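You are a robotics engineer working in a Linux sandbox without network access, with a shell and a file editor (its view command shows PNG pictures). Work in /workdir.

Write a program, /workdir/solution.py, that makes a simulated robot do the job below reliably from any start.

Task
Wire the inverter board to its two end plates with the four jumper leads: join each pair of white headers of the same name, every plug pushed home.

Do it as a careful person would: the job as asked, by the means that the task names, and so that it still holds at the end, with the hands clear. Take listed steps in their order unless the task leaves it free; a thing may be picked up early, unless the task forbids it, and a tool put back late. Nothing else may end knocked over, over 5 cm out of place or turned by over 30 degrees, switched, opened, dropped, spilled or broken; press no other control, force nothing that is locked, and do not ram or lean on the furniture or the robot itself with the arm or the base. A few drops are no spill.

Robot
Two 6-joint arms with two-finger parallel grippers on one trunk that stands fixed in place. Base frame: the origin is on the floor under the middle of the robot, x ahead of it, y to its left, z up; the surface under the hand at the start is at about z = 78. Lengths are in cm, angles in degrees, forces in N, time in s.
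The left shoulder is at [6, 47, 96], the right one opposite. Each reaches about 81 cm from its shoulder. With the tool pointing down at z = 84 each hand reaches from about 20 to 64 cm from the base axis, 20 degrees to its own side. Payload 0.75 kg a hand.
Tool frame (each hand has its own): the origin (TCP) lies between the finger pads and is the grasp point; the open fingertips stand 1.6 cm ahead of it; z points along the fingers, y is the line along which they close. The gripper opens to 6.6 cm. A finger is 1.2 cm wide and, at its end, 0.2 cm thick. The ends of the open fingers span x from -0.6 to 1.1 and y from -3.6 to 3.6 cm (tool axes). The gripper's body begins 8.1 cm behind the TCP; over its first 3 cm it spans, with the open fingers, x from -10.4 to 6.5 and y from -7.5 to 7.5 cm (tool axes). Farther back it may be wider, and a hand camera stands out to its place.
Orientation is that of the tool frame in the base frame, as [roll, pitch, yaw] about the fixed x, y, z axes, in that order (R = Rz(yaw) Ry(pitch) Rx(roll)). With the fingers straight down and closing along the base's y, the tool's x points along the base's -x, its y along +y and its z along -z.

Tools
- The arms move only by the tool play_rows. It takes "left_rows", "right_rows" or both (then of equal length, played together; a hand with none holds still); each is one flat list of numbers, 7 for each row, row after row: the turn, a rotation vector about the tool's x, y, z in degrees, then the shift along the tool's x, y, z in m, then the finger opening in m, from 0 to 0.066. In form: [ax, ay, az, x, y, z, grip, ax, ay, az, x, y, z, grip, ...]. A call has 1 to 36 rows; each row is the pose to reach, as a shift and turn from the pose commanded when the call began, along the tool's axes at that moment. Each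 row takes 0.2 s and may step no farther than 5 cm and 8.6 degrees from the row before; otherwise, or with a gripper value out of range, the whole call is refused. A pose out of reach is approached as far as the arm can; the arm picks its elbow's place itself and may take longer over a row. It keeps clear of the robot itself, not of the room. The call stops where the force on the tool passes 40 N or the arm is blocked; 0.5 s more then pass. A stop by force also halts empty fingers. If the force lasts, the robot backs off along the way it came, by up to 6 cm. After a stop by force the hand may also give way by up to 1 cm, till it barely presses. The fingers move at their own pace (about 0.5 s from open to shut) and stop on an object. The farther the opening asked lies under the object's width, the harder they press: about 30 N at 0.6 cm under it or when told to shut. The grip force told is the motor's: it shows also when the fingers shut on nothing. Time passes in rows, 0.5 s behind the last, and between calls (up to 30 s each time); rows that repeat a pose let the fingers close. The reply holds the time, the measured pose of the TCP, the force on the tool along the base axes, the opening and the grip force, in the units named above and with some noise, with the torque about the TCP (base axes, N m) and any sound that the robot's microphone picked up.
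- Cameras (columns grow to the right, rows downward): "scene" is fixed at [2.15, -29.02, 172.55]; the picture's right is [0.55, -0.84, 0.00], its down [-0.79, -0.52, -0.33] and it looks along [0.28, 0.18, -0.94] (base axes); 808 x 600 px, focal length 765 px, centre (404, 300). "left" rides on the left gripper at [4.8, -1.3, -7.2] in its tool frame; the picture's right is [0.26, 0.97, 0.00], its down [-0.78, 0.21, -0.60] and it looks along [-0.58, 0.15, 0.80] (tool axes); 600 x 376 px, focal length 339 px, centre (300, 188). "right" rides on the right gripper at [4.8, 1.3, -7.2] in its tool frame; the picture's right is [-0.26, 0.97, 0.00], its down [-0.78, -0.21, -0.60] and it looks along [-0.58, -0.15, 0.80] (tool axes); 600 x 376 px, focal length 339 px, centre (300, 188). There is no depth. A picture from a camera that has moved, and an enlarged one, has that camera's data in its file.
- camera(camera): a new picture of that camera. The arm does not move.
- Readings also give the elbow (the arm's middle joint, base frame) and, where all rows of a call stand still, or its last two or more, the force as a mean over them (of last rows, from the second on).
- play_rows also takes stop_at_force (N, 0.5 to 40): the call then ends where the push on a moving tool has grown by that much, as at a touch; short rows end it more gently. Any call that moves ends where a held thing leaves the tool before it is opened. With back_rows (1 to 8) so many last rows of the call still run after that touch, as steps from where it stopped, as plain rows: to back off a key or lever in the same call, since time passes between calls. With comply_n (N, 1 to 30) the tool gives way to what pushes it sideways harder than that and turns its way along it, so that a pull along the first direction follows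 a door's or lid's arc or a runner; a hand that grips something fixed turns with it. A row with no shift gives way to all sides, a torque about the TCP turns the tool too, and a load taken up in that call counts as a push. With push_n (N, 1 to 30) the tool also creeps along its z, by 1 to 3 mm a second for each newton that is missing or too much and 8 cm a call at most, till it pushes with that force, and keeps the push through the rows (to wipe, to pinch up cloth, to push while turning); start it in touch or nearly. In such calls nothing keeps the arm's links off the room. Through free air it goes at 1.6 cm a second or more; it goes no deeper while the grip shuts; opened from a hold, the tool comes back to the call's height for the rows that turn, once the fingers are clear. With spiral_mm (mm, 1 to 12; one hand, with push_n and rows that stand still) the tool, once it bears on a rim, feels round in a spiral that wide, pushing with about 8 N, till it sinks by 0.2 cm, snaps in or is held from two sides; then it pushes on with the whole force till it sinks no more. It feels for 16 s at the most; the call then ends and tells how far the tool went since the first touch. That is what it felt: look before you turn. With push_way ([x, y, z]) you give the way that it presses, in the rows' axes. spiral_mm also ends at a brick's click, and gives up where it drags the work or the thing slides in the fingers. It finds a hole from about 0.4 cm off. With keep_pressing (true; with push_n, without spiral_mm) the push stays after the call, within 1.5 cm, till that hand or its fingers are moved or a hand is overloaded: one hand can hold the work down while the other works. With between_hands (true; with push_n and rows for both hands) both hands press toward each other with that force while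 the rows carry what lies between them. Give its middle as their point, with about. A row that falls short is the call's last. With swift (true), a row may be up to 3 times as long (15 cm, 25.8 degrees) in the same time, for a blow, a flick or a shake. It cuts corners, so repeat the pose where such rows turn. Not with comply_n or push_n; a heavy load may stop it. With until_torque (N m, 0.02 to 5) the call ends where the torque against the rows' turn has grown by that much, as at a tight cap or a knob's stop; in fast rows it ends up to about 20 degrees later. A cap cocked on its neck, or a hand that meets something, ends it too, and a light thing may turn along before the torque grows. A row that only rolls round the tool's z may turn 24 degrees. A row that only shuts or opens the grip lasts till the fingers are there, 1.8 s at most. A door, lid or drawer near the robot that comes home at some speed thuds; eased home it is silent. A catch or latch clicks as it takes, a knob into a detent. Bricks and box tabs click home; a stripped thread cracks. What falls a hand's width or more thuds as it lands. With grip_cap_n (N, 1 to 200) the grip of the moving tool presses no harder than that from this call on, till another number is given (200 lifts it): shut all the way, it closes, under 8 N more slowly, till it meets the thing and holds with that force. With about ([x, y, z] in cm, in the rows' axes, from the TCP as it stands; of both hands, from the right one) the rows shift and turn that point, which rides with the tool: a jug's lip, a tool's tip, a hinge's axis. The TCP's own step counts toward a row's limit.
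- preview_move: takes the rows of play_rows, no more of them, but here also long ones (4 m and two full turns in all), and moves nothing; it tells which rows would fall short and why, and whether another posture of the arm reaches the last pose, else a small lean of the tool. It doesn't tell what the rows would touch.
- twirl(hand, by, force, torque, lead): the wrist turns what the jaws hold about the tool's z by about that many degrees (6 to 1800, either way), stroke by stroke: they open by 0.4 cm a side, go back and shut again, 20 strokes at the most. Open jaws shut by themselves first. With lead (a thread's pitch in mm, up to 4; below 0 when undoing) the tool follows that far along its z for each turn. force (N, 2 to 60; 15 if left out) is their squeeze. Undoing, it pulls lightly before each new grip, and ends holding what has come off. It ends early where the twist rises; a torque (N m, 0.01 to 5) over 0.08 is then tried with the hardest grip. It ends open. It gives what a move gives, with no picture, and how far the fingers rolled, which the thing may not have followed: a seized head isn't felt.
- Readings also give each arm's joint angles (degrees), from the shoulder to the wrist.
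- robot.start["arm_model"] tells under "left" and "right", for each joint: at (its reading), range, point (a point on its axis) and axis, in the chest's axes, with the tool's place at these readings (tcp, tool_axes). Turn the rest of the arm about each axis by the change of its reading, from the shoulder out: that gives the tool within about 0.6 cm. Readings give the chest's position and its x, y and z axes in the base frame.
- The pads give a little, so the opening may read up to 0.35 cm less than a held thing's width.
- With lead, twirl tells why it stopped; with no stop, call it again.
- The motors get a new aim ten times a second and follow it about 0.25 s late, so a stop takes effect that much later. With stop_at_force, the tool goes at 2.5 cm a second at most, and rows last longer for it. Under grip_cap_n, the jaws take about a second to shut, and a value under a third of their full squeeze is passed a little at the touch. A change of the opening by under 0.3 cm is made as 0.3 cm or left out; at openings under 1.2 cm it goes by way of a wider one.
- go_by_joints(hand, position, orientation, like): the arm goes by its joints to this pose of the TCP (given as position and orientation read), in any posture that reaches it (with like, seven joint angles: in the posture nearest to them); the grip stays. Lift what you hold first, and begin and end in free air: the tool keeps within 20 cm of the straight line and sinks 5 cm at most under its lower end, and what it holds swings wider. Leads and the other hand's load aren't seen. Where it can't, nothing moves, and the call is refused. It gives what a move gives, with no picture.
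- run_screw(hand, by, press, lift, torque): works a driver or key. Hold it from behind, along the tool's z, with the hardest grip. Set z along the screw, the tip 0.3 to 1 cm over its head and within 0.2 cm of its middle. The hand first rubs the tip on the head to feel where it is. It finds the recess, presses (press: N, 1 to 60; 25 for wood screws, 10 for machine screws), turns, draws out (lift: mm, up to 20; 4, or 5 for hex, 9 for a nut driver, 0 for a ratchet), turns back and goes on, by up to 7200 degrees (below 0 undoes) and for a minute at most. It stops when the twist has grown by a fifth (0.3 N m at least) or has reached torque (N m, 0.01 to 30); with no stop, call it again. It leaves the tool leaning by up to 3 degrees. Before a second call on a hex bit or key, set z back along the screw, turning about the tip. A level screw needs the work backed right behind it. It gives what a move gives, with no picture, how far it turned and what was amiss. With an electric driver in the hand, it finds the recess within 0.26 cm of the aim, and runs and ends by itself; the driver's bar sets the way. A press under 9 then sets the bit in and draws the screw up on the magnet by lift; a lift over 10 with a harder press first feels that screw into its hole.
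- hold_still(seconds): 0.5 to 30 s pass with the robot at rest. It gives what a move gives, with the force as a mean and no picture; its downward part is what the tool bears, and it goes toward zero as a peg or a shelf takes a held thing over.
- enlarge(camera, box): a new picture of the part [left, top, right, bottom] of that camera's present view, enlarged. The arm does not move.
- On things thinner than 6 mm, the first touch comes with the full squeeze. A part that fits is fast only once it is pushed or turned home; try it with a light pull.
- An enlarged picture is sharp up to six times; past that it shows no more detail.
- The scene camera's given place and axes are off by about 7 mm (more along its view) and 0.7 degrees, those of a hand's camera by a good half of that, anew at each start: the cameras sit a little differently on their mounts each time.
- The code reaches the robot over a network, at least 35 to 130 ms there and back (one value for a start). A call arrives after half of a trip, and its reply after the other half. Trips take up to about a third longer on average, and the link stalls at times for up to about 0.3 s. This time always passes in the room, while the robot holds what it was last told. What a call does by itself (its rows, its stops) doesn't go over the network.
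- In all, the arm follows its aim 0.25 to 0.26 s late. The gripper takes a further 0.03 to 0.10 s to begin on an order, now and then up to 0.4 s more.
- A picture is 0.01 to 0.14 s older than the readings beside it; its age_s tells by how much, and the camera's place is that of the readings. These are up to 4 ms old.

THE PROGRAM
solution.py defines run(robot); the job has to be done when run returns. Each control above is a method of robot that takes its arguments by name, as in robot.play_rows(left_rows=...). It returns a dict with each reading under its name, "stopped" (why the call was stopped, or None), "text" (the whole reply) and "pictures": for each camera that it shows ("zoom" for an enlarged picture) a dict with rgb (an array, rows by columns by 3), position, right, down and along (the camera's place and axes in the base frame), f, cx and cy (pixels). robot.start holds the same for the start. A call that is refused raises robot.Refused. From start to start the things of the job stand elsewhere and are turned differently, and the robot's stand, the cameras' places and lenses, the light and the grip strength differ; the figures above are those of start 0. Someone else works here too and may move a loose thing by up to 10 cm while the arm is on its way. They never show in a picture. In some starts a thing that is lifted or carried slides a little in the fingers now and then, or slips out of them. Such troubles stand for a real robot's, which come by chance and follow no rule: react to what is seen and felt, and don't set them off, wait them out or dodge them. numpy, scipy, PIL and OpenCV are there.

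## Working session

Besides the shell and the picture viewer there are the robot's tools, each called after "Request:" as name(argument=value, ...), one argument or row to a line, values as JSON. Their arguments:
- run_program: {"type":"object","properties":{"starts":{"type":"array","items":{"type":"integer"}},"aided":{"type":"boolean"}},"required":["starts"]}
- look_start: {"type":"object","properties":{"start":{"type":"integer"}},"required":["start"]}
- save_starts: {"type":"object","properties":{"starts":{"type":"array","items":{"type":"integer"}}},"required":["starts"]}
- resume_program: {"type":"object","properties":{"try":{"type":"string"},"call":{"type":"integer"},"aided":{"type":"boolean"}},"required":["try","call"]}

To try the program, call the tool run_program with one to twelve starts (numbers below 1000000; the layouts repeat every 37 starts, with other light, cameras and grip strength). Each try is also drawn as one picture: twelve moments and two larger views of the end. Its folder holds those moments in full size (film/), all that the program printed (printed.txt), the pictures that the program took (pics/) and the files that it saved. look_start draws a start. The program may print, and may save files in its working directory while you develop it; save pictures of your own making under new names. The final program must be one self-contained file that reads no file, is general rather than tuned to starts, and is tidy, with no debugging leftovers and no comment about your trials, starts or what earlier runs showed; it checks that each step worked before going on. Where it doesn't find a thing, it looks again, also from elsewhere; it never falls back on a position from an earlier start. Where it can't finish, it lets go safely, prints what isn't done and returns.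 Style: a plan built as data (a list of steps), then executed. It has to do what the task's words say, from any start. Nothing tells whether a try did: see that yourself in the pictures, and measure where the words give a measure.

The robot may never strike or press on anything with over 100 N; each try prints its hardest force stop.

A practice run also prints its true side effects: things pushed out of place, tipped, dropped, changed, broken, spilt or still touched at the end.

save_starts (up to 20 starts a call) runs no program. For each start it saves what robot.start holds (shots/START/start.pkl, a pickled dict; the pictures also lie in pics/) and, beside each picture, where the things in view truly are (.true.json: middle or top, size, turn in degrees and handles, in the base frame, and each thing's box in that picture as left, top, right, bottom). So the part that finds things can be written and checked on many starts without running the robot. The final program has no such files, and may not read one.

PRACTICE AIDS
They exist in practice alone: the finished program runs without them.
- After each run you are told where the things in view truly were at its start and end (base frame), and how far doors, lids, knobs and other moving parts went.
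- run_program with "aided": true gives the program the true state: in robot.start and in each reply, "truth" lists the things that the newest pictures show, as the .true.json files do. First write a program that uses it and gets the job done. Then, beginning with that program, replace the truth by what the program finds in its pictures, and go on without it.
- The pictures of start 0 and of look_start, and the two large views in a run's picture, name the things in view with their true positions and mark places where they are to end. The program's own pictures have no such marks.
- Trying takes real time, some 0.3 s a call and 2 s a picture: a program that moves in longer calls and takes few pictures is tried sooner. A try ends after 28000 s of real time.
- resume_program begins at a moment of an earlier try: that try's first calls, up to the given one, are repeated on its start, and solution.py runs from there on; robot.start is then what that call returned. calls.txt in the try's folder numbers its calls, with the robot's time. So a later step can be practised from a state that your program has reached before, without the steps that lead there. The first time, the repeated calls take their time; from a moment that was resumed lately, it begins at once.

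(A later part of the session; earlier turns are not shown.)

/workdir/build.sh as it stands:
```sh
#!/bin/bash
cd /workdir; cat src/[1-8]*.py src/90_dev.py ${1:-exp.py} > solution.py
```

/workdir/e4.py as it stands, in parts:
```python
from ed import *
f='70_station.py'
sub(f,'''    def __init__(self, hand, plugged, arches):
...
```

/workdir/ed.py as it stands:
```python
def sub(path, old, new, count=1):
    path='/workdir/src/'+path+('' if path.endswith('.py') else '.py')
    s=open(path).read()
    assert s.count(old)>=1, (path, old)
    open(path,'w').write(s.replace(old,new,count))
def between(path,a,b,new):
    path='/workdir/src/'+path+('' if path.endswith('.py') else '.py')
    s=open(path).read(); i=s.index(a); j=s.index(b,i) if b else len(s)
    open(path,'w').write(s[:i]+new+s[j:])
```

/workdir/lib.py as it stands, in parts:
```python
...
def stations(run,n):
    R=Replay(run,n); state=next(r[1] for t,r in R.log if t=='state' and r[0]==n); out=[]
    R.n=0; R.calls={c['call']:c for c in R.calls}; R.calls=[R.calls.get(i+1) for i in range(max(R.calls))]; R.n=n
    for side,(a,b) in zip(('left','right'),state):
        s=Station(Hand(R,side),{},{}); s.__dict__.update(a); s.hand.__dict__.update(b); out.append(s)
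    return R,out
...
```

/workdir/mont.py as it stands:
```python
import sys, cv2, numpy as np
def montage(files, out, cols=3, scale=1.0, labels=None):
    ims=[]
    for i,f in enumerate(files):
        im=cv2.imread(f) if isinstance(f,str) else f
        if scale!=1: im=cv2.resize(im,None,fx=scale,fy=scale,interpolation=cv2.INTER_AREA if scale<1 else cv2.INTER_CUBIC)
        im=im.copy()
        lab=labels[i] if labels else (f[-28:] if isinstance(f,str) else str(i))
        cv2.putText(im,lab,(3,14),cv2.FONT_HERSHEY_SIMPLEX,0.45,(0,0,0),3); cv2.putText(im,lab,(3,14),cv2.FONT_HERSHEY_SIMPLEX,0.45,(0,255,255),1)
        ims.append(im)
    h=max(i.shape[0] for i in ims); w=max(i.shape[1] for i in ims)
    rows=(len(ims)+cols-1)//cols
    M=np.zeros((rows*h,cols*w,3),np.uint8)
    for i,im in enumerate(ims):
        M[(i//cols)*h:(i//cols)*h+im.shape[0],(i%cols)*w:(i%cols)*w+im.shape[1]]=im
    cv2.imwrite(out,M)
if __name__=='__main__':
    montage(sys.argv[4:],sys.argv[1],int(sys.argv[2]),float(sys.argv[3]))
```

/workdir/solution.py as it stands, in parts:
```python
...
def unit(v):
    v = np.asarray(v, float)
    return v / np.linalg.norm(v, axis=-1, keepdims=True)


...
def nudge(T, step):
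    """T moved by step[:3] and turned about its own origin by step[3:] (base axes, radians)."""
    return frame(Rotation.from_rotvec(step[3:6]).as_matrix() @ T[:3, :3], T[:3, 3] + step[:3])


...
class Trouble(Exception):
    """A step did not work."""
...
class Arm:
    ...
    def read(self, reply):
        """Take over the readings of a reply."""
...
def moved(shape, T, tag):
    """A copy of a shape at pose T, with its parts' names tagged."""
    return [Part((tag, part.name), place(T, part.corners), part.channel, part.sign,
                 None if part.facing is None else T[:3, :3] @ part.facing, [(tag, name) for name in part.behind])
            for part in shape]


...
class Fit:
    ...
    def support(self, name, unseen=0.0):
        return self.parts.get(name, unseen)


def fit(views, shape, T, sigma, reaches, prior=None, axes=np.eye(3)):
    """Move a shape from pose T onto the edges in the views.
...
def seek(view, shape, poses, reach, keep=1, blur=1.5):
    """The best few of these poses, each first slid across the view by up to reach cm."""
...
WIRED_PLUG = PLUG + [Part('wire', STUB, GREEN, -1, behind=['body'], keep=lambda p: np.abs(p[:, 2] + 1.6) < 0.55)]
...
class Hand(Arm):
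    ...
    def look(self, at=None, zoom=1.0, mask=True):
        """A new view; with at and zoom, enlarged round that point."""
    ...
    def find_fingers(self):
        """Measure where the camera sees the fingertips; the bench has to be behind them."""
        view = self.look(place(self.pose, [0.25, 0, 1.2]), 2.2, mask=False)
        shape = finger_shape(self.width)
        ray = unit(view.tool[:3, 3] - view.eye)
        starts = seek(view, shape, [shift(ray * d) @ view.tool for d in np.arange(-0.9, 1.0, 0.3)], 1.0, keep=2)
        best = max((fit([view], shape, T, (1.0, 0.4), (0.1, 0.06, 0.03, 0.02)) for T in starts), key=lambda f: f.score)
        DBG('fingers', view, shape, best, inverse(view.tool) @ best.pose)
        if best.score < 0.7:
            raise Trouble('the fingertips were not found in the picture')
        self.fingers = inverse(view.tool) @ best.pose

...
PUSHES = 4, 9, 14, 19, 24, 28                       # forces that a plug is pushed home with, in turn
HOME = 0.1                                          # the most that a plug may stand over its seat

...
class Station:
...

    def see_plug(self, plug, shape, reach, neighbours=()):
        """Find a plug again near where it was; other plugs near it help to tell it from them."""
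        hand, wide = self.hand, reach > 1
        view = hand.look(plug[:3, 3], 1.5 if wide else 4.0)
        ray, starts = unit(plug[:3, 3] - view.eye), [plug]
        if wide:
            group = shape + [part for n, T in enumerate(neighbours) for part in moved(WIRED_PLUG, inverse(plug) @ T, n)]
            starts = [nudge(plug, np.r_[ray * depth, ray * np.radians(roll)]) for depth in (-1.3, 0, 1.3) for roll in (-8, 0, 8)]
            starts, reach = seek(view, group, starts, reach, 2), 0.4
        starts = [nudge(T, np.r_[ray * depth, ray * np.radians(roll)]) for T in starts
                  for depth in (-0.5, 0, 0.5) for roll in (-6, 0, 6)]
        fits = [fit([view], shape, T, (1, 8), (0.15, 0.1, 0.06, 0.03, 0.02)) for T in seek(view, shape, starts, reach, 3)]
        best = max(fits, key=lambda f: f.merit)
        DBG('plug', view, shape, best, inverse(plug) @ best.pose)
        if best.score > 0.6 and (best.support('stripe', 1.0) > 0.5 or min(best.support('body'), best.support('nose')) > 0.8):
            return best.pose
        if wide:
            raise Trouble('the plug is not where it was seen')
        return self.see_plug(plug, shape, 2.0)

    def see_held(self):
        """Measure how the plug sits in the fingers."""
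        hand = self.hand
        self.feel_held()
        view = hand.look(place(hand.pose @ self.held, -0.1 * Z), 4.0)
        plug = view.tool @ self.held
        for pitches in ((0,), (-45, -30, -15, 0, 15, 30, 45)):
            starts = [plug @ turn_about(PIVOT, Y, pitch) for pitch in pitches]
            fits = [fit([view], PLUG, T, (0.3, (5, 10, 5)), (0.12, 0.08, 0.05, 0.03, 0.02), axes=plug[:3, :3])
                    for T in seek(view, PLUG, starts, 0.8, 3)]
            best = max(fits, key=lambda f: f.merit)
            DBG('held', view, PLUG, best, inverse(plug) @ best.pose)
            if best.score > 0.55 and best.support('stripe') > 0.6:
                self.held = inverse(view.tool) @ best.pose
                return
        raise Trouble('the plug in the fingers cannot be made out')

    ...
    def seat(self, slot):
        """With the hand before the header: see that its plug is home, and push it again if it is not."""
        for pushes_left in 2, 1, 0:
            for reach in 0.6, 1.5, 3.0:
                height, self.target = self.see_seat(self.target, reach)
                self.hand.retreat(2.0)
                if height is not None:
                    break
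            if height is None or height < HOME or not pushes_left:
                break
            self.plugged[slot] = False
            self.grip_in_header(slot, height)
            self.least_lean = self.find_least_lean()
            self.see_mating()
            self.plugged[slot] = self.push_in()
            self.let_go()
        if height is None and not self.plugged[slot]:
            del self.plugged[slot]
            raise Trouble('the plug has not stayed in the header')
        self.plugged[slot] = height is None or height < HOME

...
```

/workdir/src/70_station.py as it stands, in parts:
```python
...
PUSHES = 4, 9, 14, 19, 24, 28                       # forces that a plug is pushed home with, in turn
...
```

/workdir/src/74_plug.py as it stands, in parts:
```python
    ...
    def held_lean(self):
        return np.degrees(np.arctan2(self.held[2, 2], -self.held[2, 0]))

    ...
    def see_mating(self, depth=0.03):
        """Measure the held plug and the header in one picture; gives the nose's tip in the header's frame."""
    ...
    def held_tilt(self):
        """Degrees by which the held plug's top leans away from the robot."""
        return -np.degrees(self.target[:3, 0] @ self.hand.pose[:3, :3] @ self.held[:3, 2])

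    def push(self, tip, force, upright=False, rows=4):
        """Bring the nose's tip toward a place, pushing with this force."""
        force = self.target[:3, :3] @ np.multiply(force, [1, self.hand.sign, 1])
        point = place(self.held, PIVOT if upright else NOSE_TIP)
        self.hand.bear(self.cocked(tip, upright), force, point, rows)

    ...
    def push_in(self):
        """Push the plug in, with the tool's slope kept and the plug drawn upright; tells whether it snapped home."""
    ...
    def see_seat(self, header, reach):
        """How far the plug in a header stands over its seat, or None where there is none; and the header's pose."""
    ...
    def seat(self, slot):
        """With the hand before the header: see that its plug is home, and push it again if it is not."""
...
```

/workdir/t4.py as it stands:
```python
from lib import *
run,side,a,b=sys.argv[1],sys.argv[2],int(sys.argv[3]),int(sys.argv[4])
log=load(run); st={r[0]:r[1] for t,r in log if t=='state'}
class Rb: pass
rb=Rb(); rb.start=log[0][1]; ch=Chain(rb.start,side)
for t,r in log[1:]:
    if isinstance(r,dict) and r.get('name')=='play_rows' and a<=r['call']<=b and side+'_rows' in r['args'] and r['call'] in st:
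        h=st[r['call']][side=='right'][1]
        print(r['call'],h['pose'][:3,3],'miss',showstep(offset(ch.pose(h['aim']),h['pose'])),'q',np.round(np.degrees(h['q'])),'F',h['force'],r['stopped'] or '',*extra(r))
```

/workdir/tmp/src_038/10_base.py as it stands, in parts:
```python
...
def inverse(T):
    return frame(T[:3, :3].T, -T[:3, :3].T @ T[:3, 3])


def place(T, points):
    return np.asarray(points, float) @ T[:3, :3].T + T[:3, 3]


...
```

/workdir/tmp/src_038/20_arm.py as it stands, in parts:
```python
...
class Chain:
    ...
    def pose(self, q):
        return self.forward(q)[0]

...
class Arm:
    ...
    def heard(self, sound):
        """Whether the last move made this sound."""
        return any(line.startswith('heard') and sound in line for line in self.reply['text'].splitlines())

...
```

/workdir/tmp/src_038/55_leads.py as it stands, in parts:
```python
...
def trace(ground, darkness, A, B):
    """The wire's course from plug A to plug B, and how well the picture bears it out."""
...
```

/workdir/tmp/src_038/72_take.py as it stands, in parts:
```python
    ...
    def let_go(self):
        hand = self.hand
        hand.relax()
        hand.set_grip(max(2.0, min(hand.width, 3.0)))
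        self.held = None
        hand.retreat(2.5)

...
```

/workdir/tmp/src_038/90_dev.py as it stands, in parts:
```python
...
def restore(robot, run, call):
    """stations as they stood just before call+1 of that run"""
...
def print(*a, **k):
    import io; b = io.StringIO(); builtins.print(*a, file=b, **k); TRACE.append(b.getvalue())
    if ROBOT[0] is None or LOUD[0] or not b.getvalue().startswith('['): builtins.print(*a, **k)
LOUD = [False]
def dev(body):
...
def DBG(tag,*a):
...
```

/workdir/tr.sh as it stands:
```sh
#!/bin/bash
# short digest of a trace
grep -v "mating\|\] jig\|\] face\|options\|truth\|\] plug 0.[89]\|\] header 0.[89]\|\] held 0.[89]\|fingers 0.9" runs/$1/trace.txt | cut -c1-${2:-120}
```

View /workdir/tmp/m.jpg

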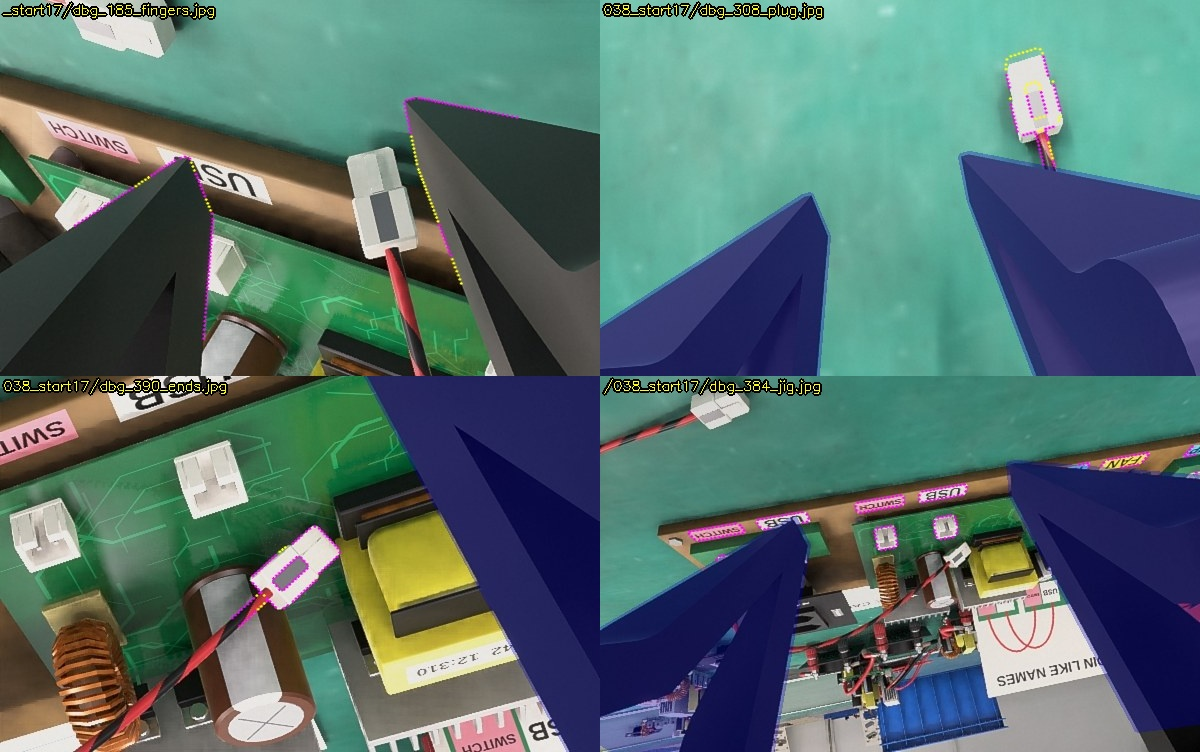

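View /workdir/tmp/m2.jpg

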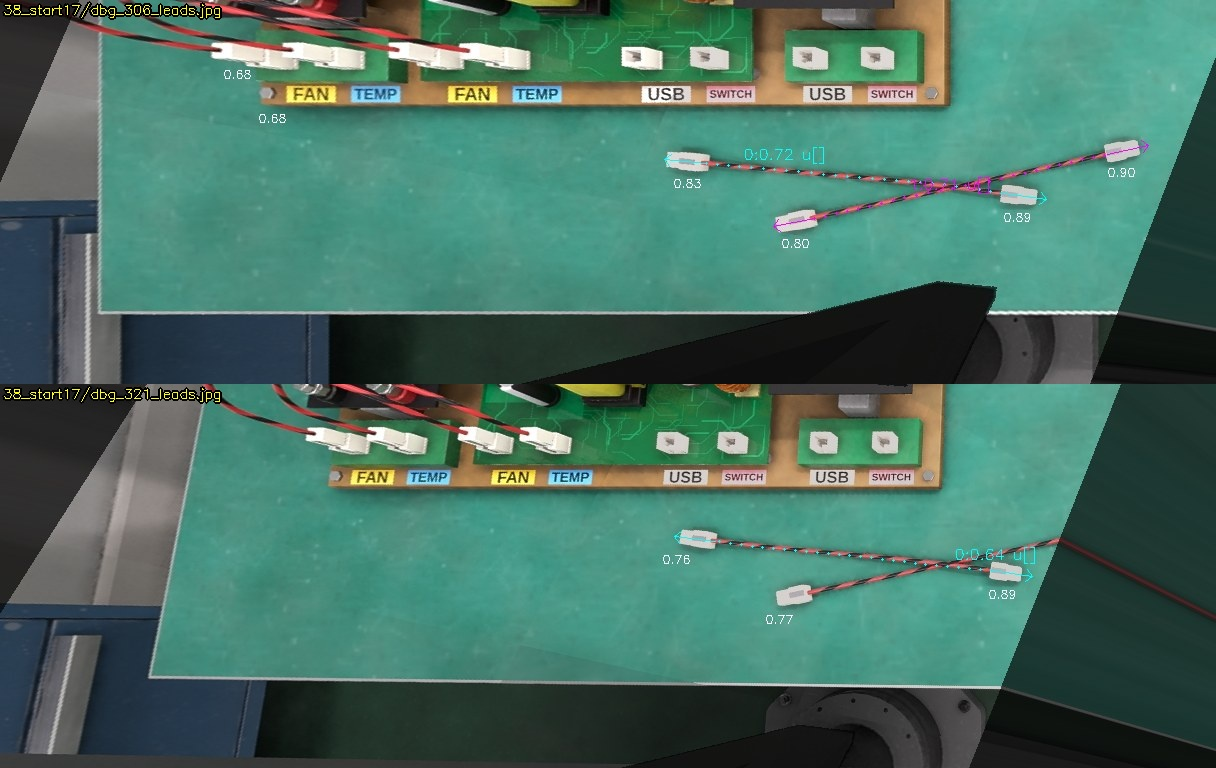

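```bash
cd /workdir && ./tr.sh 038_start7 130 | awk -F'[][]' '($2>=55 && $2<=125) || ($2>=160 && $2<=235)' | grep -v "landed\|\] grasp" | head -90
```

```text
[56] tip [ 0.01 -0.42  0.63] [-6.19  9.32  0.3 ] 0.96 31 [-5.6  5.4  4.8]
[58] tip [ 0.1  -0.07  0.71] [-6.21  8.64  0.84] 0.95 31 [ 1.  -2.7  2.9]
[60] tip [ 0.03 -0.13  0.63] [-6.18  8.86  0.38] 0.96 31 [ 0.6 -3.   1.2]
[62] tip [-0.14 -0.   -0.03] [-5.71  8.95  0.41] 0.94 31 [-0.7  4.   6.5]
[65] tip [ 0.01 -0.   -0.17] [-5.88 10.81  0.45] 0.94 29 [-6.   2.6 11.6]
[67] tip [-0.01  0.   -0.23] [0.75 1.3  0.1 ] 0.88 26 [-0.8  0.5 10.3]
[69] tip [ 0.05  0.   -0.21] [ 1.    1.56 -0.25] 0.69 24 [-11.4   6.2  23. ]
[69] pushed 4 False 0.66
[71] tip [ 0.09  0.02 -0.36] [0.68 4.25 0.85] 0.58 19 [-12.3  10.9  28. ]
[71] pushed 9 False 0.42
[73] tip [ 0.03  0.01 -0.42] [0.1  4.26 0.48] 0.61 19 [-6.   2.  29.5]
[73] pushed 14 False 0.23
[75] tip [-0.06  0.   -0.42] [-0.12  5.09  0.64] 0.62 18 [-2.5  1.1  0.5]
[75] pushed 19 False 0.22
[80] seat 0.72 [-0.05 -0.17 -0.   -0.05  0.31  0.31] 0.4 0.74 [ 89.47 194.88 192.69]
[85] renew 0.37 0.28 [ 0.04 -0.06 -0.42  0.45  0.3  -0.59]
[87] plug 0.77 [-0.56  0.21 -0.47  0.42  2.87 -0.18]
[92] plug 0.75 [0.22 0.07 0.07 0.29 2.56 0.  ]
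[93] grip 0.95 33.5
[94] tip [-0.03  0.   -0.52] [ 1.38  3.42 -0.23] 0.87 46 [-9.2  5.5  7.2]
[96] tip [-0.16 -0.02 -0.48] [0.06 4.14 0.01] 0.89 41 [-7.6  6.9 22.2]
[96] pushed 4 False 0.69
[98] tip [-0.2  -0.03 -0.47] [0.08 4.41 0.12] 0.89 39 [-8.   7.2 27.8]
[98] pushed 9 False 0.68
[100] tip [-0.22 -0.03 -0.46] [0.12 4.49 0.36] 0.88 39 [-14.8  14.1  34.4]
[100] pushed 14 False 0.6
[102] tip [-0.2  -0.03 -0.47] [0.15 4.61 0.66] 0.87 39 [-11.6  11.2  34.5]
[102] pushed 19 False 0.5
[104] tip [-0.26 -0.02 -0.45] [0.29 4.46 1.19] 0.86 39 [ 1.8  3.7 -0.8]
[104] pushed 24 False 0.43
[109] seat 0.74 [-0.02 -0.13  0.12 -0.03  0.93  0.1 ] 0.37 0.8 [ 91.24 190.21 191.17]
[114] renew 0.42 0.43 [-0.03 -0.14 -0.12  0.26  0.02 -0.57]
[121] plug 0.74 [ 0.2   0.07  0.08  0.24  2.99 -0.14]
[122] grip 0.96 33.5
[123] tip [-0.03  0.01 -0.55] [ 2.67  3.18 -0.15] 0.89 45 [-8.2  6.5  9.3]
[125] tip [-0.2  -0.03 -0.51] [-0.6   3.69 -0.02] 0.88 41 [-6.6  5.9 21.5]
[125] pushed 4 False 0.67
[161] tip [ 0.02 -0.25  0.7 ] [-5.86  8.91  0.56] 0.96 52 [-5.8  7.5  3.3]
[163] tip [-0.11 -0.17  0.51] [-5.84  9.1   0.53] 0.94 52 [ 5.2 -9.2 -3.7]
[165] tip [-0.2  -0.09  0.06] [-4.92  9.72  1.31] 0.95 51 [-1.2  0.6  8.3]
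[168] tip [-0.12 -0.01 -0.11] [-3.93 13.94  1.01] 0.94 46 [-3.   0.8 13. ]
[170] tip [-0.09 -0.01 -0.2 ] [-5.46 15.09  0.43] 0.95 40 [ 0.7 -6.2  0.6]
[172] tip [-0.05 -0.01 -0.23] [-0.1  -0.53  0.26] 0.86 39 [-4.4  0.7 11.8]
[174] tip [-0.02 -0.01 -0.39] [1.69 3.83 0.49] 0.83 34 [-11.8  11.6  21.2]
[174] pushed 4 False 0.9
[176] tip [-0.12 -0.01 -0.45] [-0.24  8.15  0.02] 0.85 28 [-3.7  4.1 23.5]
[176] pushed 9 False 0.72
[178] tip [-0.15 -0.02 -0.46] [-0.57  8.47  0.34] 0.8 28 [-4.4  7.6 29. ]
[178] pushed 14 False 0.7
[180] tip [-0.15 -0.01 -0.67] [-0.54  6.92  0.81] 0.78 30 [-4.1 10.6 29.8]
[180] pushed 19 False 0.36
[182] tip [-0.18 -0.02 -0.6 ] [-1.02  7.21  0.44] 0.68 30 [-2.3  2.2 36. ]
[182] pushed 24 True 0.41
[184] tip [-0.18 -0.02 -0.61] [-0.67  6.91  0.33] 0.64 30 [-1.6  1.   1.9]
[184] pushed 28 True 0.41
[189] seat 0.83 [ 0.02 -0.16  0.17 -0.38  0.5   0.23] 0.16 0.66 [ 93.45 203.62 197.46]
[194] renew 0.3 0.22 [ 0.2  -0.34 -0.01  0.21  0.27 -0.13]
[200] plug 0.71 [-0.17  0.01 -0.07  0.13 -0.6   0.1 ]
[203] plug 0.69 [ 0.11  0.12  0.06 -0.02  0.64 -0.06]
[204] grip 0.95 32.6
[205] tip [-0.04  0.01 -0.82] [1.99 0.33 0.32] 0.84 40 [-8.7 10.2  7.8]
[207] tip [-0.12 -0.01 -0.8 ] [-0.2  -0.01  0.24] 0.85 40 [ 2.8 -7.   0.9]
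[207] pushed 4 False 0.46
[209] tip [-0.1  -0.02 -0.81] [-0.33 -0.05  0.12] 0.81 40 [-7.7  7.7 17.6]
[209] pushed 9 False 0.43
[211] tip [-0.1  -0.02 -0.81] [-0.38 -0.18  0.18] 0.82 41 [-6.3  8.3 23.2]
[211] pushed 14 False 0.41
[213] tip [-0.09 -0.01 -0.81] [-0.33 -0.44  0.21] 0.82 41 [-6.5 10.1 26.8]
[213] pushed 19 False 0.38
[215] tip [-0.09 -0.01 -0.82] [-0.35 -1.64  1.05] 0.84 43 [-5.  12.9 31.3]
[215] pushed 24 False 0.28
[217] tip [-0.06 -0.01 -0.83] [-0.2  -2.36  0.51] 0.86 46 [-0.9  0.8 22.7]
[217] pushed 28 False 0.15
[222] seat 0.94 [-0.04 -0.11  0.14  0.09 -1.69  0.62] 0.0 0.76 [ 75.28 162.45 161.9 ]
[231] leads 8 [(array([ -4., -18.]), 2, 0.71, 0), (array([ -9., -19.]), 2, 0.69, 0), (array([-6., 14.]), 2, 0.66, 0)]
```

```bash
cd /workdir && cat > pushes.py <<'EOF'
# sequences of pushes: force:depth/tilt
import sys,glob,re
for run in sys.argv[1:]:
  for d in sorted(glob.glob(f'/workdir/runs/{run}_*')):
    L=[l for l in open(d+'/trace.txt') if l.startswith('[')]
    seq=[];last=None;prev=None
    for l in L:
        if '] tip' in l:
            v=[float(x) for x in re.findall(r'-?\d+\.?\d*(?:e-?\d+)?',l)]
            prev,last=last,v
        elif '] pushed' in l:
            w=l.split()
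            if not seq: seq.append(f'{w[0]} L{prev[8]:.0f} {-prev[3]:.2f}/{prev[5]:.0f}')
            seq.append(f'{w[2]}:{-last[3]:.2f}/{last[5]:.0f}'+('*' if w[3]=='True' else ''))
        elif '] seat' in l and seq:
            h=float(l.split(']')[2].split()[0])
            tl=[float(s.split('/')[1].strip('*')) for s in seq]
            if h>0.07 or len(seq)>6 or max(tl[1:])>5 or min(tl[1:])<-4: print(d[-11:].split('/')[-1],' '.join(seq),'->',h)
            else: n=globals().get('n',0)+1
            seq=[]
print('plain',n)
EOF
python3 pushes.py 037 038
```

```text
037_start2 [155] L22 0.23/2 4:0.34/4 9:0.37/5 14:0.60/5 19:0.71/4* 24:0.71/4* 28:0.71/4* -> 0.0
037_start2 [254] L38 0.40/2 4:0.52/3 9:0.88/3* -> 0.1
037_start3 [163] L30 0.26/-1 4:0.49/-0 9:0.50/0 14:0.51/-0 19:0.67/-0* 24:0.66/-0* 28:0.67/-0* -> 0.0
037_start4 [227] L17 0.26/4 4:0.23/5 9:0.48/6 14:0.79/4* 19:0.80/4* 24:0.80/2* 28:0.81/2* -> 0.0
037_start4 [392] L43 0.38/1 4:0.44/1 9:0.42/4 14:0.50/6 19:0.81/8* 24:0.82/6* 28:0.82/5* -> 0.0
037_start4 [453] L16 0.22/8 4:0.37/6 9:0.54/6 14:0.66/5 19:0.85/3* -> 0.0
037_start4 [494] L42 0.29/3 4:0.37/5 9:0.46/6 14:0.53/5 19:0.88/3* -> 0.1
037_start6 [71] L25 0.30/-1 4:0.39/2 9:0.67/5 14:0.68/5 19:0.71/4* 24:0.72/2* 28:0.72/2* -> 0.0
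037_start6 [256] L14 0.32/8 4:0.46/8 9:0.46/8 14:0.73/5 19:0.87/4* -> 0.0
037_start7 [77] L29 0.34/1 4:0.33/1 9:0.42/3 14:0.48/4 19:0.49/5 24:0.49/5 28:0.49/6 -> 0.0
037_start7 [199] L20 0.19/3 4:0.57/4 9:0.63/4 14:0.65/4 19:0.71/5* 24:0.71/5* 28:0.72/5* -> 0.0
037_start8 [152] L39 0.39/1 4:0.50/0 9:0.84/3* -> 0.1
038_start7 [69] L26 0.23/1 4:0.21/2 9:0.36/4 14:0.42/4 19:0.42/5 -> 0.4
038_start7 [96] L46 0.52/3 4:0.48/4 9:0.47/4 14:0.46/4 19:0.47/5 24:0.45/4 -> 0.37
038_start7 [125] L45 0.55/3 4:0.51/4 9:0.62/3 14:0.69/3* 19:0.73/2* -> 0.08
038_start7 [174] L39 0.23/-1 4:0.39/4 9:0.45/8 14:0.46/8 19:0.67/7 24:0.60/7* 28:0.61/7* -> 0.16
038_start7 [207] L40 0.82/0 4:0.80/-0 9:0.81/-0 14:0.81/-0 19:0.81/-0 24:0.82/-2 28:0.83/-2 -> 0.0
038_start7 [527] L18 0.31/8 4:0.49/8 9:0.69/5 14:0.87/4* -> 0.05
plain 115
```

```bash
cd /workdir && cat > tmp/e.py <<'EOF'
from ed import *
between('74_plug','    def push_in(self):','    def see_seat(', '''    def push_in(self):
        """Push the plug in, with the tool's slope kept and the plug drawn upright; tells whether it snapped home."""
        hand, snapped, pull = self.hand, False, 0.0
        self.least_lean = max(self.least_lean, self.held_lean() - 2)
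        for force in PUSHES:
            pull = np.clip(0.8 * pull + 0.6 * self.held_tilt(), -0.5, 8)
            with contextlib.suppress(Stopped):
                self.push([0, 0, -0.9], [-pull, 0, -force], True, 3)
            pressed_on, snapped = snapped, snapped or hand.heard('snap')
            depth = -self.see_mating(0.005)[2]
            over_rim = place(inverse(self.target) @ hand.pose @ hand.fingers, [0.75, 0, 1.6])[2]
            DBG('pushed', force, snapped, over_rim, pull)
            if pressed_on or hand.unsure or over_rim < 0.05 or depth > 0.83 and (snapped or force > 15):
                break
        return snapped and depth > 0.6

''')
EOF
PYTHONPATH=. python3 tmp/e.py; cat > tmp/x1.py <<'EOF'
def body(robot):
    LOUD[0]=True
    job = restore(robot, '038_start7', 67); s = job.stations['left']
    slot = list(s.plugged)[-1]
    s.plugged[slot] = s.push_in(); s.let_go(); s.seat(slot)
run = dev(body)
EOF
./build.sh tmp/x1.py; cat ed.py; grep -n "def push_in" -A3 src/74_plug.py; grep -n "def see_seat" src/74_plug.py
```

```text
def sub(path, old, new, count=1):
    path='/workdir/src/'+path+('' if path.endswith('.py') else '.py')
    s=open(path).read()
    assert s.count(old)>=1, (path, old)
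    open(path,'w').write(s.replace(old,new,count))
def between(path,a,b,new):
    path='/workdir/src/'+path+('' if path.endswith('.py') else '.py')
    s=open(path).read(); i=s.index(a); j=s.index(b,i) if b else len(s)
    open(path,'w').write(s[:i]+new+s[j:])
153:    def push_in(self):
154-        """Push the plug in, with the tool's slope kept and the plug drawn upright; tells whether it snapped home."""
155-        hand, snapped, pull = self.hand, False, 0.0
156-        self.least_lean = max(self.least_lean, self.held_lean() - 2)
169:    def see_seat(self, header, reach):
```

Request:
resume_program(
  try="038_start7",
  call=67,
)

```text
start 7: the program ran to its end; ended at 121 s after 45 calls; force stops 1, the hardest at 47 N; side effects: none; picture: runs/039_start7/film.png
truly, at the start (base frame, cm): jumper lead middle [27.4, 21.4, 78.2]; white jumper plug middle [29.2, 31.8, 78.4], turned 170.0 degrees; white jumper plug middle [25.6, 11.1, 78.4], turned -10.0 degrees; jumper lead middle [30.0, -12.4, 78.2]; white jumper plug middle [28.6, -2.0, 78.4], turned -173.0 degrees; white jumper plug middle [31.3, -22.8, 78.4], turned 7.0 degrees; jumper lead middle [32.6, 21.2, 78.2]; white jumper plug middle [32.4, 31.7, 78.4], turned -179.0 degrees; white jumper plug middle [32.8, 10.7, 78.4], turned 1.0 degrees; jumper lead middle [34.3, -10.9, 78.2]; white jumper plug middle [31.9, -0.7, 78.4], turned -167.0 degrees; white jumper plug middle [36.7, -21.2, 78.4], turned 13.0 degrees; wiring chart middle [53.1, 16.5, 84.2], turned -90.0 degrees; ink pad middle [59.0, 33.8, 78.8], turned -90.0 degrees; terminal knob middle [57.8, 23.5, 79.1], turned -90.0 degrees; fan plate of the leaning inverter of the left stac middle [61.4, 21.1, 79.8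], turned -90.0 degrees
truly, at the end (base frame, cm): jumper lead middle [38.6, 19.0, 83.9]; white jumper plug middle [38.8, 25.0, 80.7], turned -90.0 degrees; white jumper plug middle [35.6, 11.7, 79.0], turned -89.0 degrees; jumper lead middle [30.0, -12.4, 78.2]; white jumper plug middle [28.6, -2.0, 78.4], turned -173.0 degrees; white jumper plug middle [31.3, -22.8, 78.4], turned 7.0 degrees; jumper lead middle [32.6, 21.2, 78.2]; white jumper plug middle [32.4, 31.7, 78.4], turned -179.0 degrees; white jumper plug middle [32.8, 10.7, 78.4], turned 1.0 degrees; jumper lead middle [34.3, -10.9, 78.2]; white jumper plug middle [31.9, -0.7, 78.4], turned -167.0 degrees; white jumper plug middle [36.7, -21.2, 78.4], turned 13.0 degrees; wiring chart middle [53.1, 16.5, 84.2], turned -90.0 degrees; terminal knob middle [57.8, 23.5, 79.1], turned -90.0 degrees; ink pad middle [59.0, 33.8, 78.8], turned -90.0 degrees; fan plate of the leaning inverter of the left stac middle [61.4, 21.1, 79.8], turned -90.0 degrees
truly, parts that move: red rocker switch of the inverter in work turns from -11 (shut) to 11 (open) degrees: -11 at the start, -11 to -11 on the way, -11 at the end
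[69] mating 0.79 [ 0.02  0.01 -0.04 -0.41  3.01  0.23]
[69] tip [ 0.11  0.01 -0.3 ] [ 0.67  3.47 -0.8 ] 0.78 23 [-9.   6.1 21.8]
[69] pushed 4 False 0.56 0.78
[71] mating 0.80 [ 0.04  0.01 -0.05 -0.14  3.09 -0.39]
[71] tip [ 0.08  0.02 -0.6 ] [0.58 3.48 0.31] 0.68 20 [-9.6 11.6 24.9]
[71] pushed 9 False 0.22 2.69
[73] tip [ 0.02  0.01 -0.61] [0.71 3.56 0.12] 0.69 20 [-5.8  0.9 28.8]
[73] pushed 14 False 0.2 4.27
[75] tip [-0.01  0.01 -0.62] [0.61 4.35 0.17] 0.67 19 [-2.2  2.4 34.2]
[75] pushed 19 False 0.19 5.58
[77] tip [-0.04  0.   -0.62] [ 0.63  4.7  -0.01] 0.62 19 [-3.1 -0.4  1. ]
[77] pushed 24 False 0.2 7.09
[82] seat 0.64 [-0.04 -0.14  0.09  0.02  0.21 -0.2 ] 0.13 0.77 [101.41 217.7  214.14]
[83] grasp 0.0 48 0
[87] renew 0.28 0.36 [-0.04 -0.23 -0.16  0.32  0.04 -0.49]
[89] plug 0.87 [ 0.03  0.11 -0.56 -0.51  3.3  -2.71]
[89] grasp 0.0 48 0
[91] plug 0.73 [-0.56  0.23  0.01  0.24  2.37  0.94]
[93] plug 0.72 [-0.18  0.1   0.04  0.14  0.47  0.51]
[96] plug 0.75 [ 0.08  0.07  0.04 -0.27 -3.01  0.05]
[96] landed [-0.15 -0.14 -0.03]
[97] grip 0.95 33.0
[98] mating 0.86 [ 0.17 -0.13 -0.06 -1.48  0.36  0.24]
[98] tip [ 0.04  0.02 -0.71] [ 1.54  0.14 -0.16] 0.87 51 [-6.5  4.9  6.2]
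[100] tip [-0.02 -0.   -0.69] [ 0.18  0.27 -0.4 ] 0.89 51 [ 0.5 -2.2  9.9]
[100] pushed 4 False 0.49 0.11
[102] tip [-0.01 -0.   -0.71] [-0.64 -0.06 -0.18] 0.89 51 [-4.1  4.6 18.8]
[102] pushed 9 False 0.47 0.25
[104] tip [ 0.01  0.   -0.73] [-0.75 -0.15 -0.2 ] 0.88 51 [-9.3 11.8 22.4]
[104] pushed 14 False 0.45 0.15
[106] tip [ 0.02  0.01 -0.86] [-0.1  -0.64 -0.2 ] 0.89 52 [-4.6  8.7 22.2]
[106] pushed 19 True 0.32 0.04
[111] seat 0.94 [ 0.3  -0.04  0.07 -0.16 -0.8  -0.24] 0.04 0.79 [103.02 218.85 218.12]
```

```bash
cd /workdir && python3 mont.py tmp/m.jpg 2 1.0 runs/039_start7/dbg_075_mating.jpg runs/038_start7/dbg_102_mating.jpg runs/038_start7/dbg_178_mating.jpg runs/039_start7/dbg_104_mating.jpg; python3 t4.py 039_start7 left 67 78; python3 t4.py 038_start7 left 93 104
```

```text
68 [36.43 23.13 82.02] miss [ 0.4  -0.31  1.24 -0.38 -1.57  0.22] q [  60.   26.  140. -117.   55.  166.] F [-9.   6.1 21.8] 
70 [36.41 23.09 81.64] miss [ 0.68 -0.01  1.48 -0.48 -2.02  0.42] q [  62.   29.  139. -117.   60.  170.] F [-9.6 11.6 24.9] 
72 [36.37 23.1  81.6 ] miss [ 1.21 -0.72  2.32 -1.48 -4.11  0.23] q [  62.   29.  140. -118.   60.  170.] F [-5.8  0.9 28.8] 
74 [36.37 23.11 81.59] miss [ 1.49 -0.8   2.72 -1.85 -4.93  0.54] q [  61.   29.  140. -118.   60.  170.] F [-2.2  2.4 34.2] 
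76 [36.37 23.14 81.62] miss [ 0. -0. -0. -0.  0.  0.] q [  61.   29.  140. -119.   60.  171.] F [-3.1 -0.4  1. ] stopped in row 5 (left hand): the force on the tool passed its limit at 47 N (the readings are from after the stop); the commanded pose is now the measured one stops so far: 1, the hardest at 47 N stopped in row 5 (left hand): the force on the tool passed its limit at 47 N (the readings
78 [36.37 23.13 81.62] miss [ 0.   -0.01 -0.   -0.    0.    0.  ] q [  61.   29.  140. -119.   60.  171.] F [-1.6  0.4  2. ]  stops so far: 1, the hardest at 47 N
93 [37.67 23.37 83.07] miss [-0.11  0.2   0.1   0.37  0.17  0.38] q [ 49.  14. 132. -80.  26. 118.] F [-9.2  5.5  7.2]  stops so far: 1, the hardest at 40 N
95 [37.47 23.4  82.86] miss [ 0.58 -0.31  1.3  -0.94 -1.71  0.33] q [ 51.  15. 135. -93.  29. 134.] F [-7.6  6.9 22.2]  stops so far: 1, the hardest at 40 N
97 [37.38 23.38 82.76] miss [ 0.9  -0.49  1.87 -1.18 -2.37 -0.03] q [ 52.  15. 135. -98.  30. 139.] F [-8.   7.2 27.8]  stops so far: 1, the hardest at 40 N
99 [37.42 23.36 82.68] miss [ 0.92 -0.31  2.14 -1.   -3.04  0.21] q [ 52.  16. 135. -98.  30. 139.] F [-14.8  14.1  34.4]  stops so far: 1, the hardest at 40 N
101 [37.45 23.4  82.58] miss [ 1.36 -0.6   2.7  -1.41 -3.84  0.27] q [ 51.  16. 135. -99.  30. 140.] F [-11.6  11.2  34.5]  stops so far: 1, the hardest at 40 N
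103 [37.43 23.39 82.51] miss [ 0. -0.  0.  0. -0.  0.] q [ 51.  16. 135. -99.  30. 140.] F [ 1.8  3.7 -0.8] stopped in row 2 (left hand): the force on the tool passed its limit at 40 N (the readings are from after the stop); the commanded pose is now the measured one stops so far: 2, the hardest at 40 N stopped in row 2 (left hand): the force on the tool passed its limit at 40 N (the readings
```

View /workdir/tmp/m.jpg

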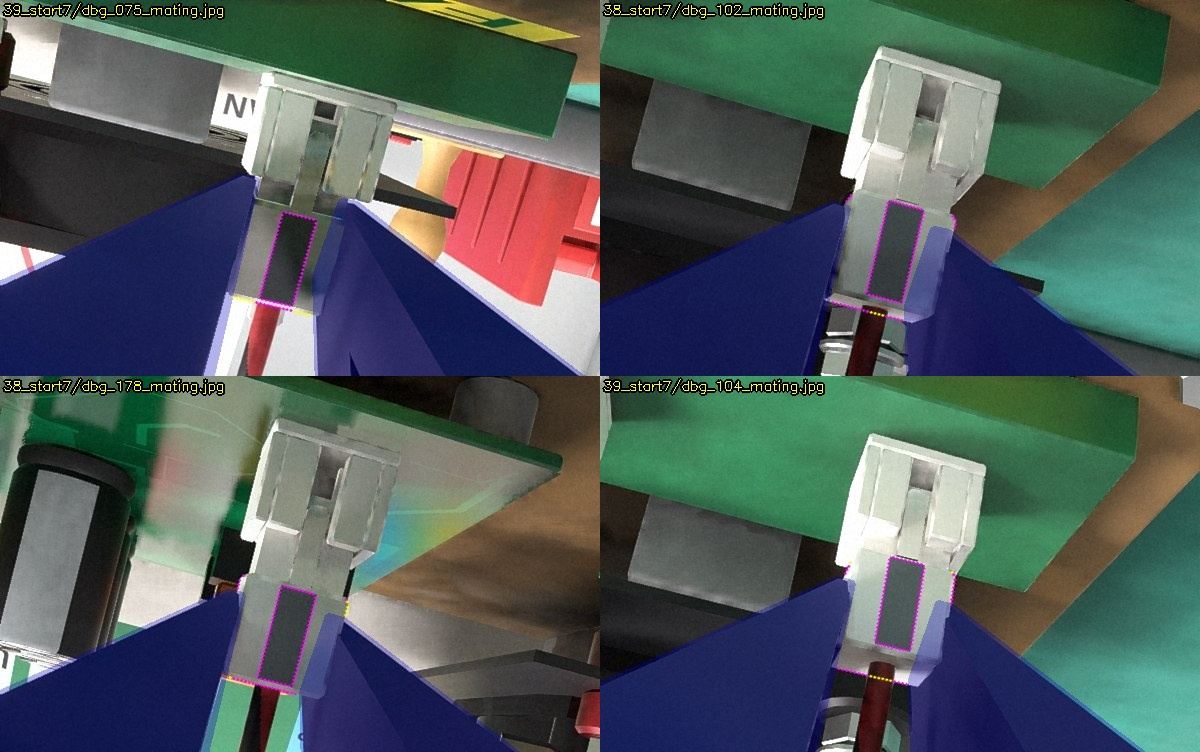

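```bash
cd /workdir && cat > tmp/x1.py <<'EOF'
def body(robot):
    LOUD[0]=False
    job = restore(robot, '038_start7', 100); s = job.stations['left']; hand=s.hand
    slot = list(s.plugged)[-1]
    s.see_mating(0.005)
    for f in [(0,4),(0,-4),(4,0),(-6,0),(0,6),(0,-6),(6,0),(-8,0),(0,0)]:
        try: s.push([0,0,-0.9],[f[0],f[1],-14],True,2)
        except Stopped: print('stopped')
        t=s.see_mating(0.005)
        print(f,t,round(s.held_tilt(),1),round(s.held_lean()),hand.force,hand.pose[:3,3],hand.heard('snap'))
run = dev(body)
EOF
./build.sh tmp/x1.py
```

```text
(no output)
```

Request:
resume_program(
  try="038_start7",
  call=100,
)

```text
start 7: the program ran to its end; ended at 125 s after 19 calls; force stops 1, the hardest at 40 N; side effects: jumper a is still touched; picture: runs/040_start7/film.png
truly, at the start (base frame, cm): jumper lead middle [27.4, 21.4, 78.2]; white jumper plug middle [29.2, 31.8, 78.4], turned 170.0 degrees; white jumper plug middle [25.6, 11.1, 78.4], turned -10.0 degrees; jumper lead middle [30.0, -12.4, 78.2]; white jumper plug middle [28.6, -2.0, 78.4], turned -173.0 degrees; white jumper plug middle [31.3, -22.8, 78.4], turned 7.0 degrees; jumper lead middle [32.6, 21.2, 78.2]; white jumper plug middle [32.4, 31.7, 78.4], turned -179.0 degrees; white jumper plug middle [32.8, 10.7, 78.4], turned 1.0 degrees; jumper lead middle [34.3, -10.9, 78.2]; white jumper plug middle [31.9, -0.7, 78.4], turned -167.0 degrees; white jumper plug middle [36.7, -21.2, 78.4], turned 13.0 degrees; wiring chart middle [53.1, 16.5, 84.2], turned -90.0 degrees; ink pad middle [59.0, 33.8, 78.8], turned -90.0 degrees; terminal knob middle [57.8, 23.5, 79.1], turned -90.0 degrees; fan plate of the leaning inverter of the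 left stac middle [61.4, 21.1, 79.8], turned -90.0 degrees
truly, at the end (base frame, cm): jumper lead middle [38.7, 19.0, 84.0]; white jumper plug middle [38.9, 25.0, 80.9], turned -90.0 degrees; white jumper plug middle [35.7, 11.9, 79.0], turned -88.0 degrees; jumper lead middle [30.0, -12.4, 78.2]; white jumper plug middle [28.6, -2.0, 78.4], turned -173.0 degrees; white jumper plug middle [31.3, -22.8, 78.4], turned 7.0 degrees; jumper lead middle [32.6, 21.2, 78.2]; white jumper plug middle [32.4, 31.7, 78.4], turned -179.0 degrees; white jumper plug middle [32.8, 10.7, 78.4], turned 1.0 degrees; jumper lead middle [34.3, -10.9, 78.2]; white jumper plug middle [31.9, -0.7, 78.4], turned -167.0 degrees; white jumper plug middle [36.7, -21.2, 78.4], turned 13.0 degrees; wiring chart middle [53.1, 16.5, 84.2], turned -90.0 degrees; terminal knob middle [57.8, 23.5, 79.1], turned -90.0 degrees; ink pad middle [59.0, 33.8, 78.8], turned -90.0 degrees; fan plate of the leaning inverter of the left stac middle [61.4, 21.1, 79.8], turned -90.0 degrees
(0, 4) [-0.22 -0.03 -0.46] 4.5 39 [-12.2   6.6  28.3] [37.45 23.43 82.57] False
(0, -4) [-0.07 -0.   -0.54] 6.3 39 [-12.7  12.8  33.4] [37.44 23.39 82.46] False
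(4, 0) [-0.14 -0.02 -0.55] 6.1 37 [-9.7  5.6 28.8] [37.39 23.42 82.3 ] False
(-6, 0) [-0.11 -0.01 -0.64] 5.1 38 [-7.  11.3 31.6] [37.42 23.4  82.21] False
(0, 6) [-0.08 -0.   -0.66] 5.1 38 [-14.1   8.   29.4] [37.46 23.4  82.22] False
(0, -6) [-0.06 -0.   -0.67] 4.9 39 [-7.1 11.2 24.6] [37.45 23.3  82.23] False
(6, 0) [-0.03  0.   -0.68] 5.0 39 [-18.6   9.9  31.3] [37.48 23.33 82.22] False
(-8, 0) [-0.09 -0.01 -0.66] 4.8 39 [ 1.8  8.  26. ] [37.43 23.3  82.24] False
(0, 0) [-0.06 -0.   -0.67] 5.0 39 [-12.1  11.1  28.6] [37.46 23.31 82.23] False
```

```bash
cd /workdir && cat > tmp/e.py <<'EOF'
from ed import *
between('74_plug','    def push_in(self):','    def see_seat(', '''    def push_in(self):
        """Push the plug in, drawing it upright and swaying it where it sticks; tells whether it snapped home."""
        hand, snapped, stuck, depth, pull = self.hand, False, False, 0.0, 0.0
        self.least_lean = max(self.least_lean, self.held_lean() - 2)
        for force in PUSHES:
            pull = np.clip(0.5 * (pull + self.held_tilt()), -0.4, 5)
            pressed_on = snapped
            with contextlib.suppress(Stopped):
                for push in [(*sway, -12) for sway in SWAYS * stuck] + [(-pull, 0, -force)]:
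                    self.push([0, 0, -0.9], push, True, 3)
                    snapped |= hand.heard('snap')
            snapped |= hand.heard('snap')
            depth, before = -self.see_mating(0.005)[2], depth
            stuck = depth < min(0.6, before + 0.1) and not snapped
            over_rim = place(inverse(self.target) @ hand.pose @ hand.fingers, [0.75, 0, 1.6])[2]
            DBG('pushed', force, snapped, over_rim, pull, stuck)
            if pressed_on or hand.unsure or over_rim < 0.05 or depth > 0.83 and (snapped or force > 15):
                break
        return snapped and depth > 0.6

''')
sub('70_station',"HOME = 0.1 ", "SWAYS = (0, -4), (3, 0), (0, 4), (-6, 0)           # sideways forces that free a plug that sticks\nHOME = 0.1 ")
sub('74_plug',"for pushes_left in 2, 1, 0:","for pushes_left in 3, 2, 1, 0:")
sub('40_hand',"if best.score < 0.7:","if best.score < 0.55:")
between('72_take','    def see_plug(','    def see_held(','''    def fit_plug(self, plug, shape, reach, neighbours=()):
        """The best fit of a plug near where it was; other plugs near it help to tell it from them."""
        view = self.hand.look(plug[:3, 3], 1.3 if reach > 1 else 4.0)
        ray, starts = unit(plug[:3, 3] - view.eye), [plug]
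        if reach > 1:
            group = shape + [part for n, T in enumerate(neighbours) for part in moved(WIRED_PLUG, inverse(plug) @ T, n)]
            starts = [nudge(plug, np.r_[ray * depth, ray * np.radians(roll)]) for depth in (-1.3, 0, 1.3) for roll in (-8, 0, 8)]
            starts, reach = seek(view, group, starts, reach, 2), 0.4
        starts = [nudge(T, np.r_[ray * depth, ray * np.radians(roll)]) for T in starts
                  for depth in (-0.5, 0, 0.5) for roll in (-6, 0, 6)]
        fits = [fit([view], shape, T, (1, 8), (0.15, 0.1, 0.06, 0.03, 0.02)) for T in seek(view, shape, starts, reach, 3)]
        best = max(fits, key=lambda f: f.merit)
        DBG('plug', view, shape, best, inverse(plug) @ best.pose)
        return best

    def see_plug(self, plug, shape, reach, neighbours=()):
        """Find a plug again near where it was, with a wider search if need be."""
        for reach in reach, max(2.0, 1.4 * reach):
            best = self.fit_plug(plug, shape, reach, neighbours)
            if reach > 1 and 0.4 < best.score < 0.7:
                best = self.fit_plug(best.pose, shape, 0.7)
            if best.score > 0.6 and (best.support('stripe', 1.0) > 0.5 or min(best.support('body'), best.support('nose')) > 0.8):
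                return best.pose
        raise Trouble('the plug is not where it was seen')

''')
EOF
PYTHONPATH=. python3 tmp/e.py; ./build.sh; python3 -c "import ast;ast.parse(open('solution.py').read())"
```

```text
(no output)
```

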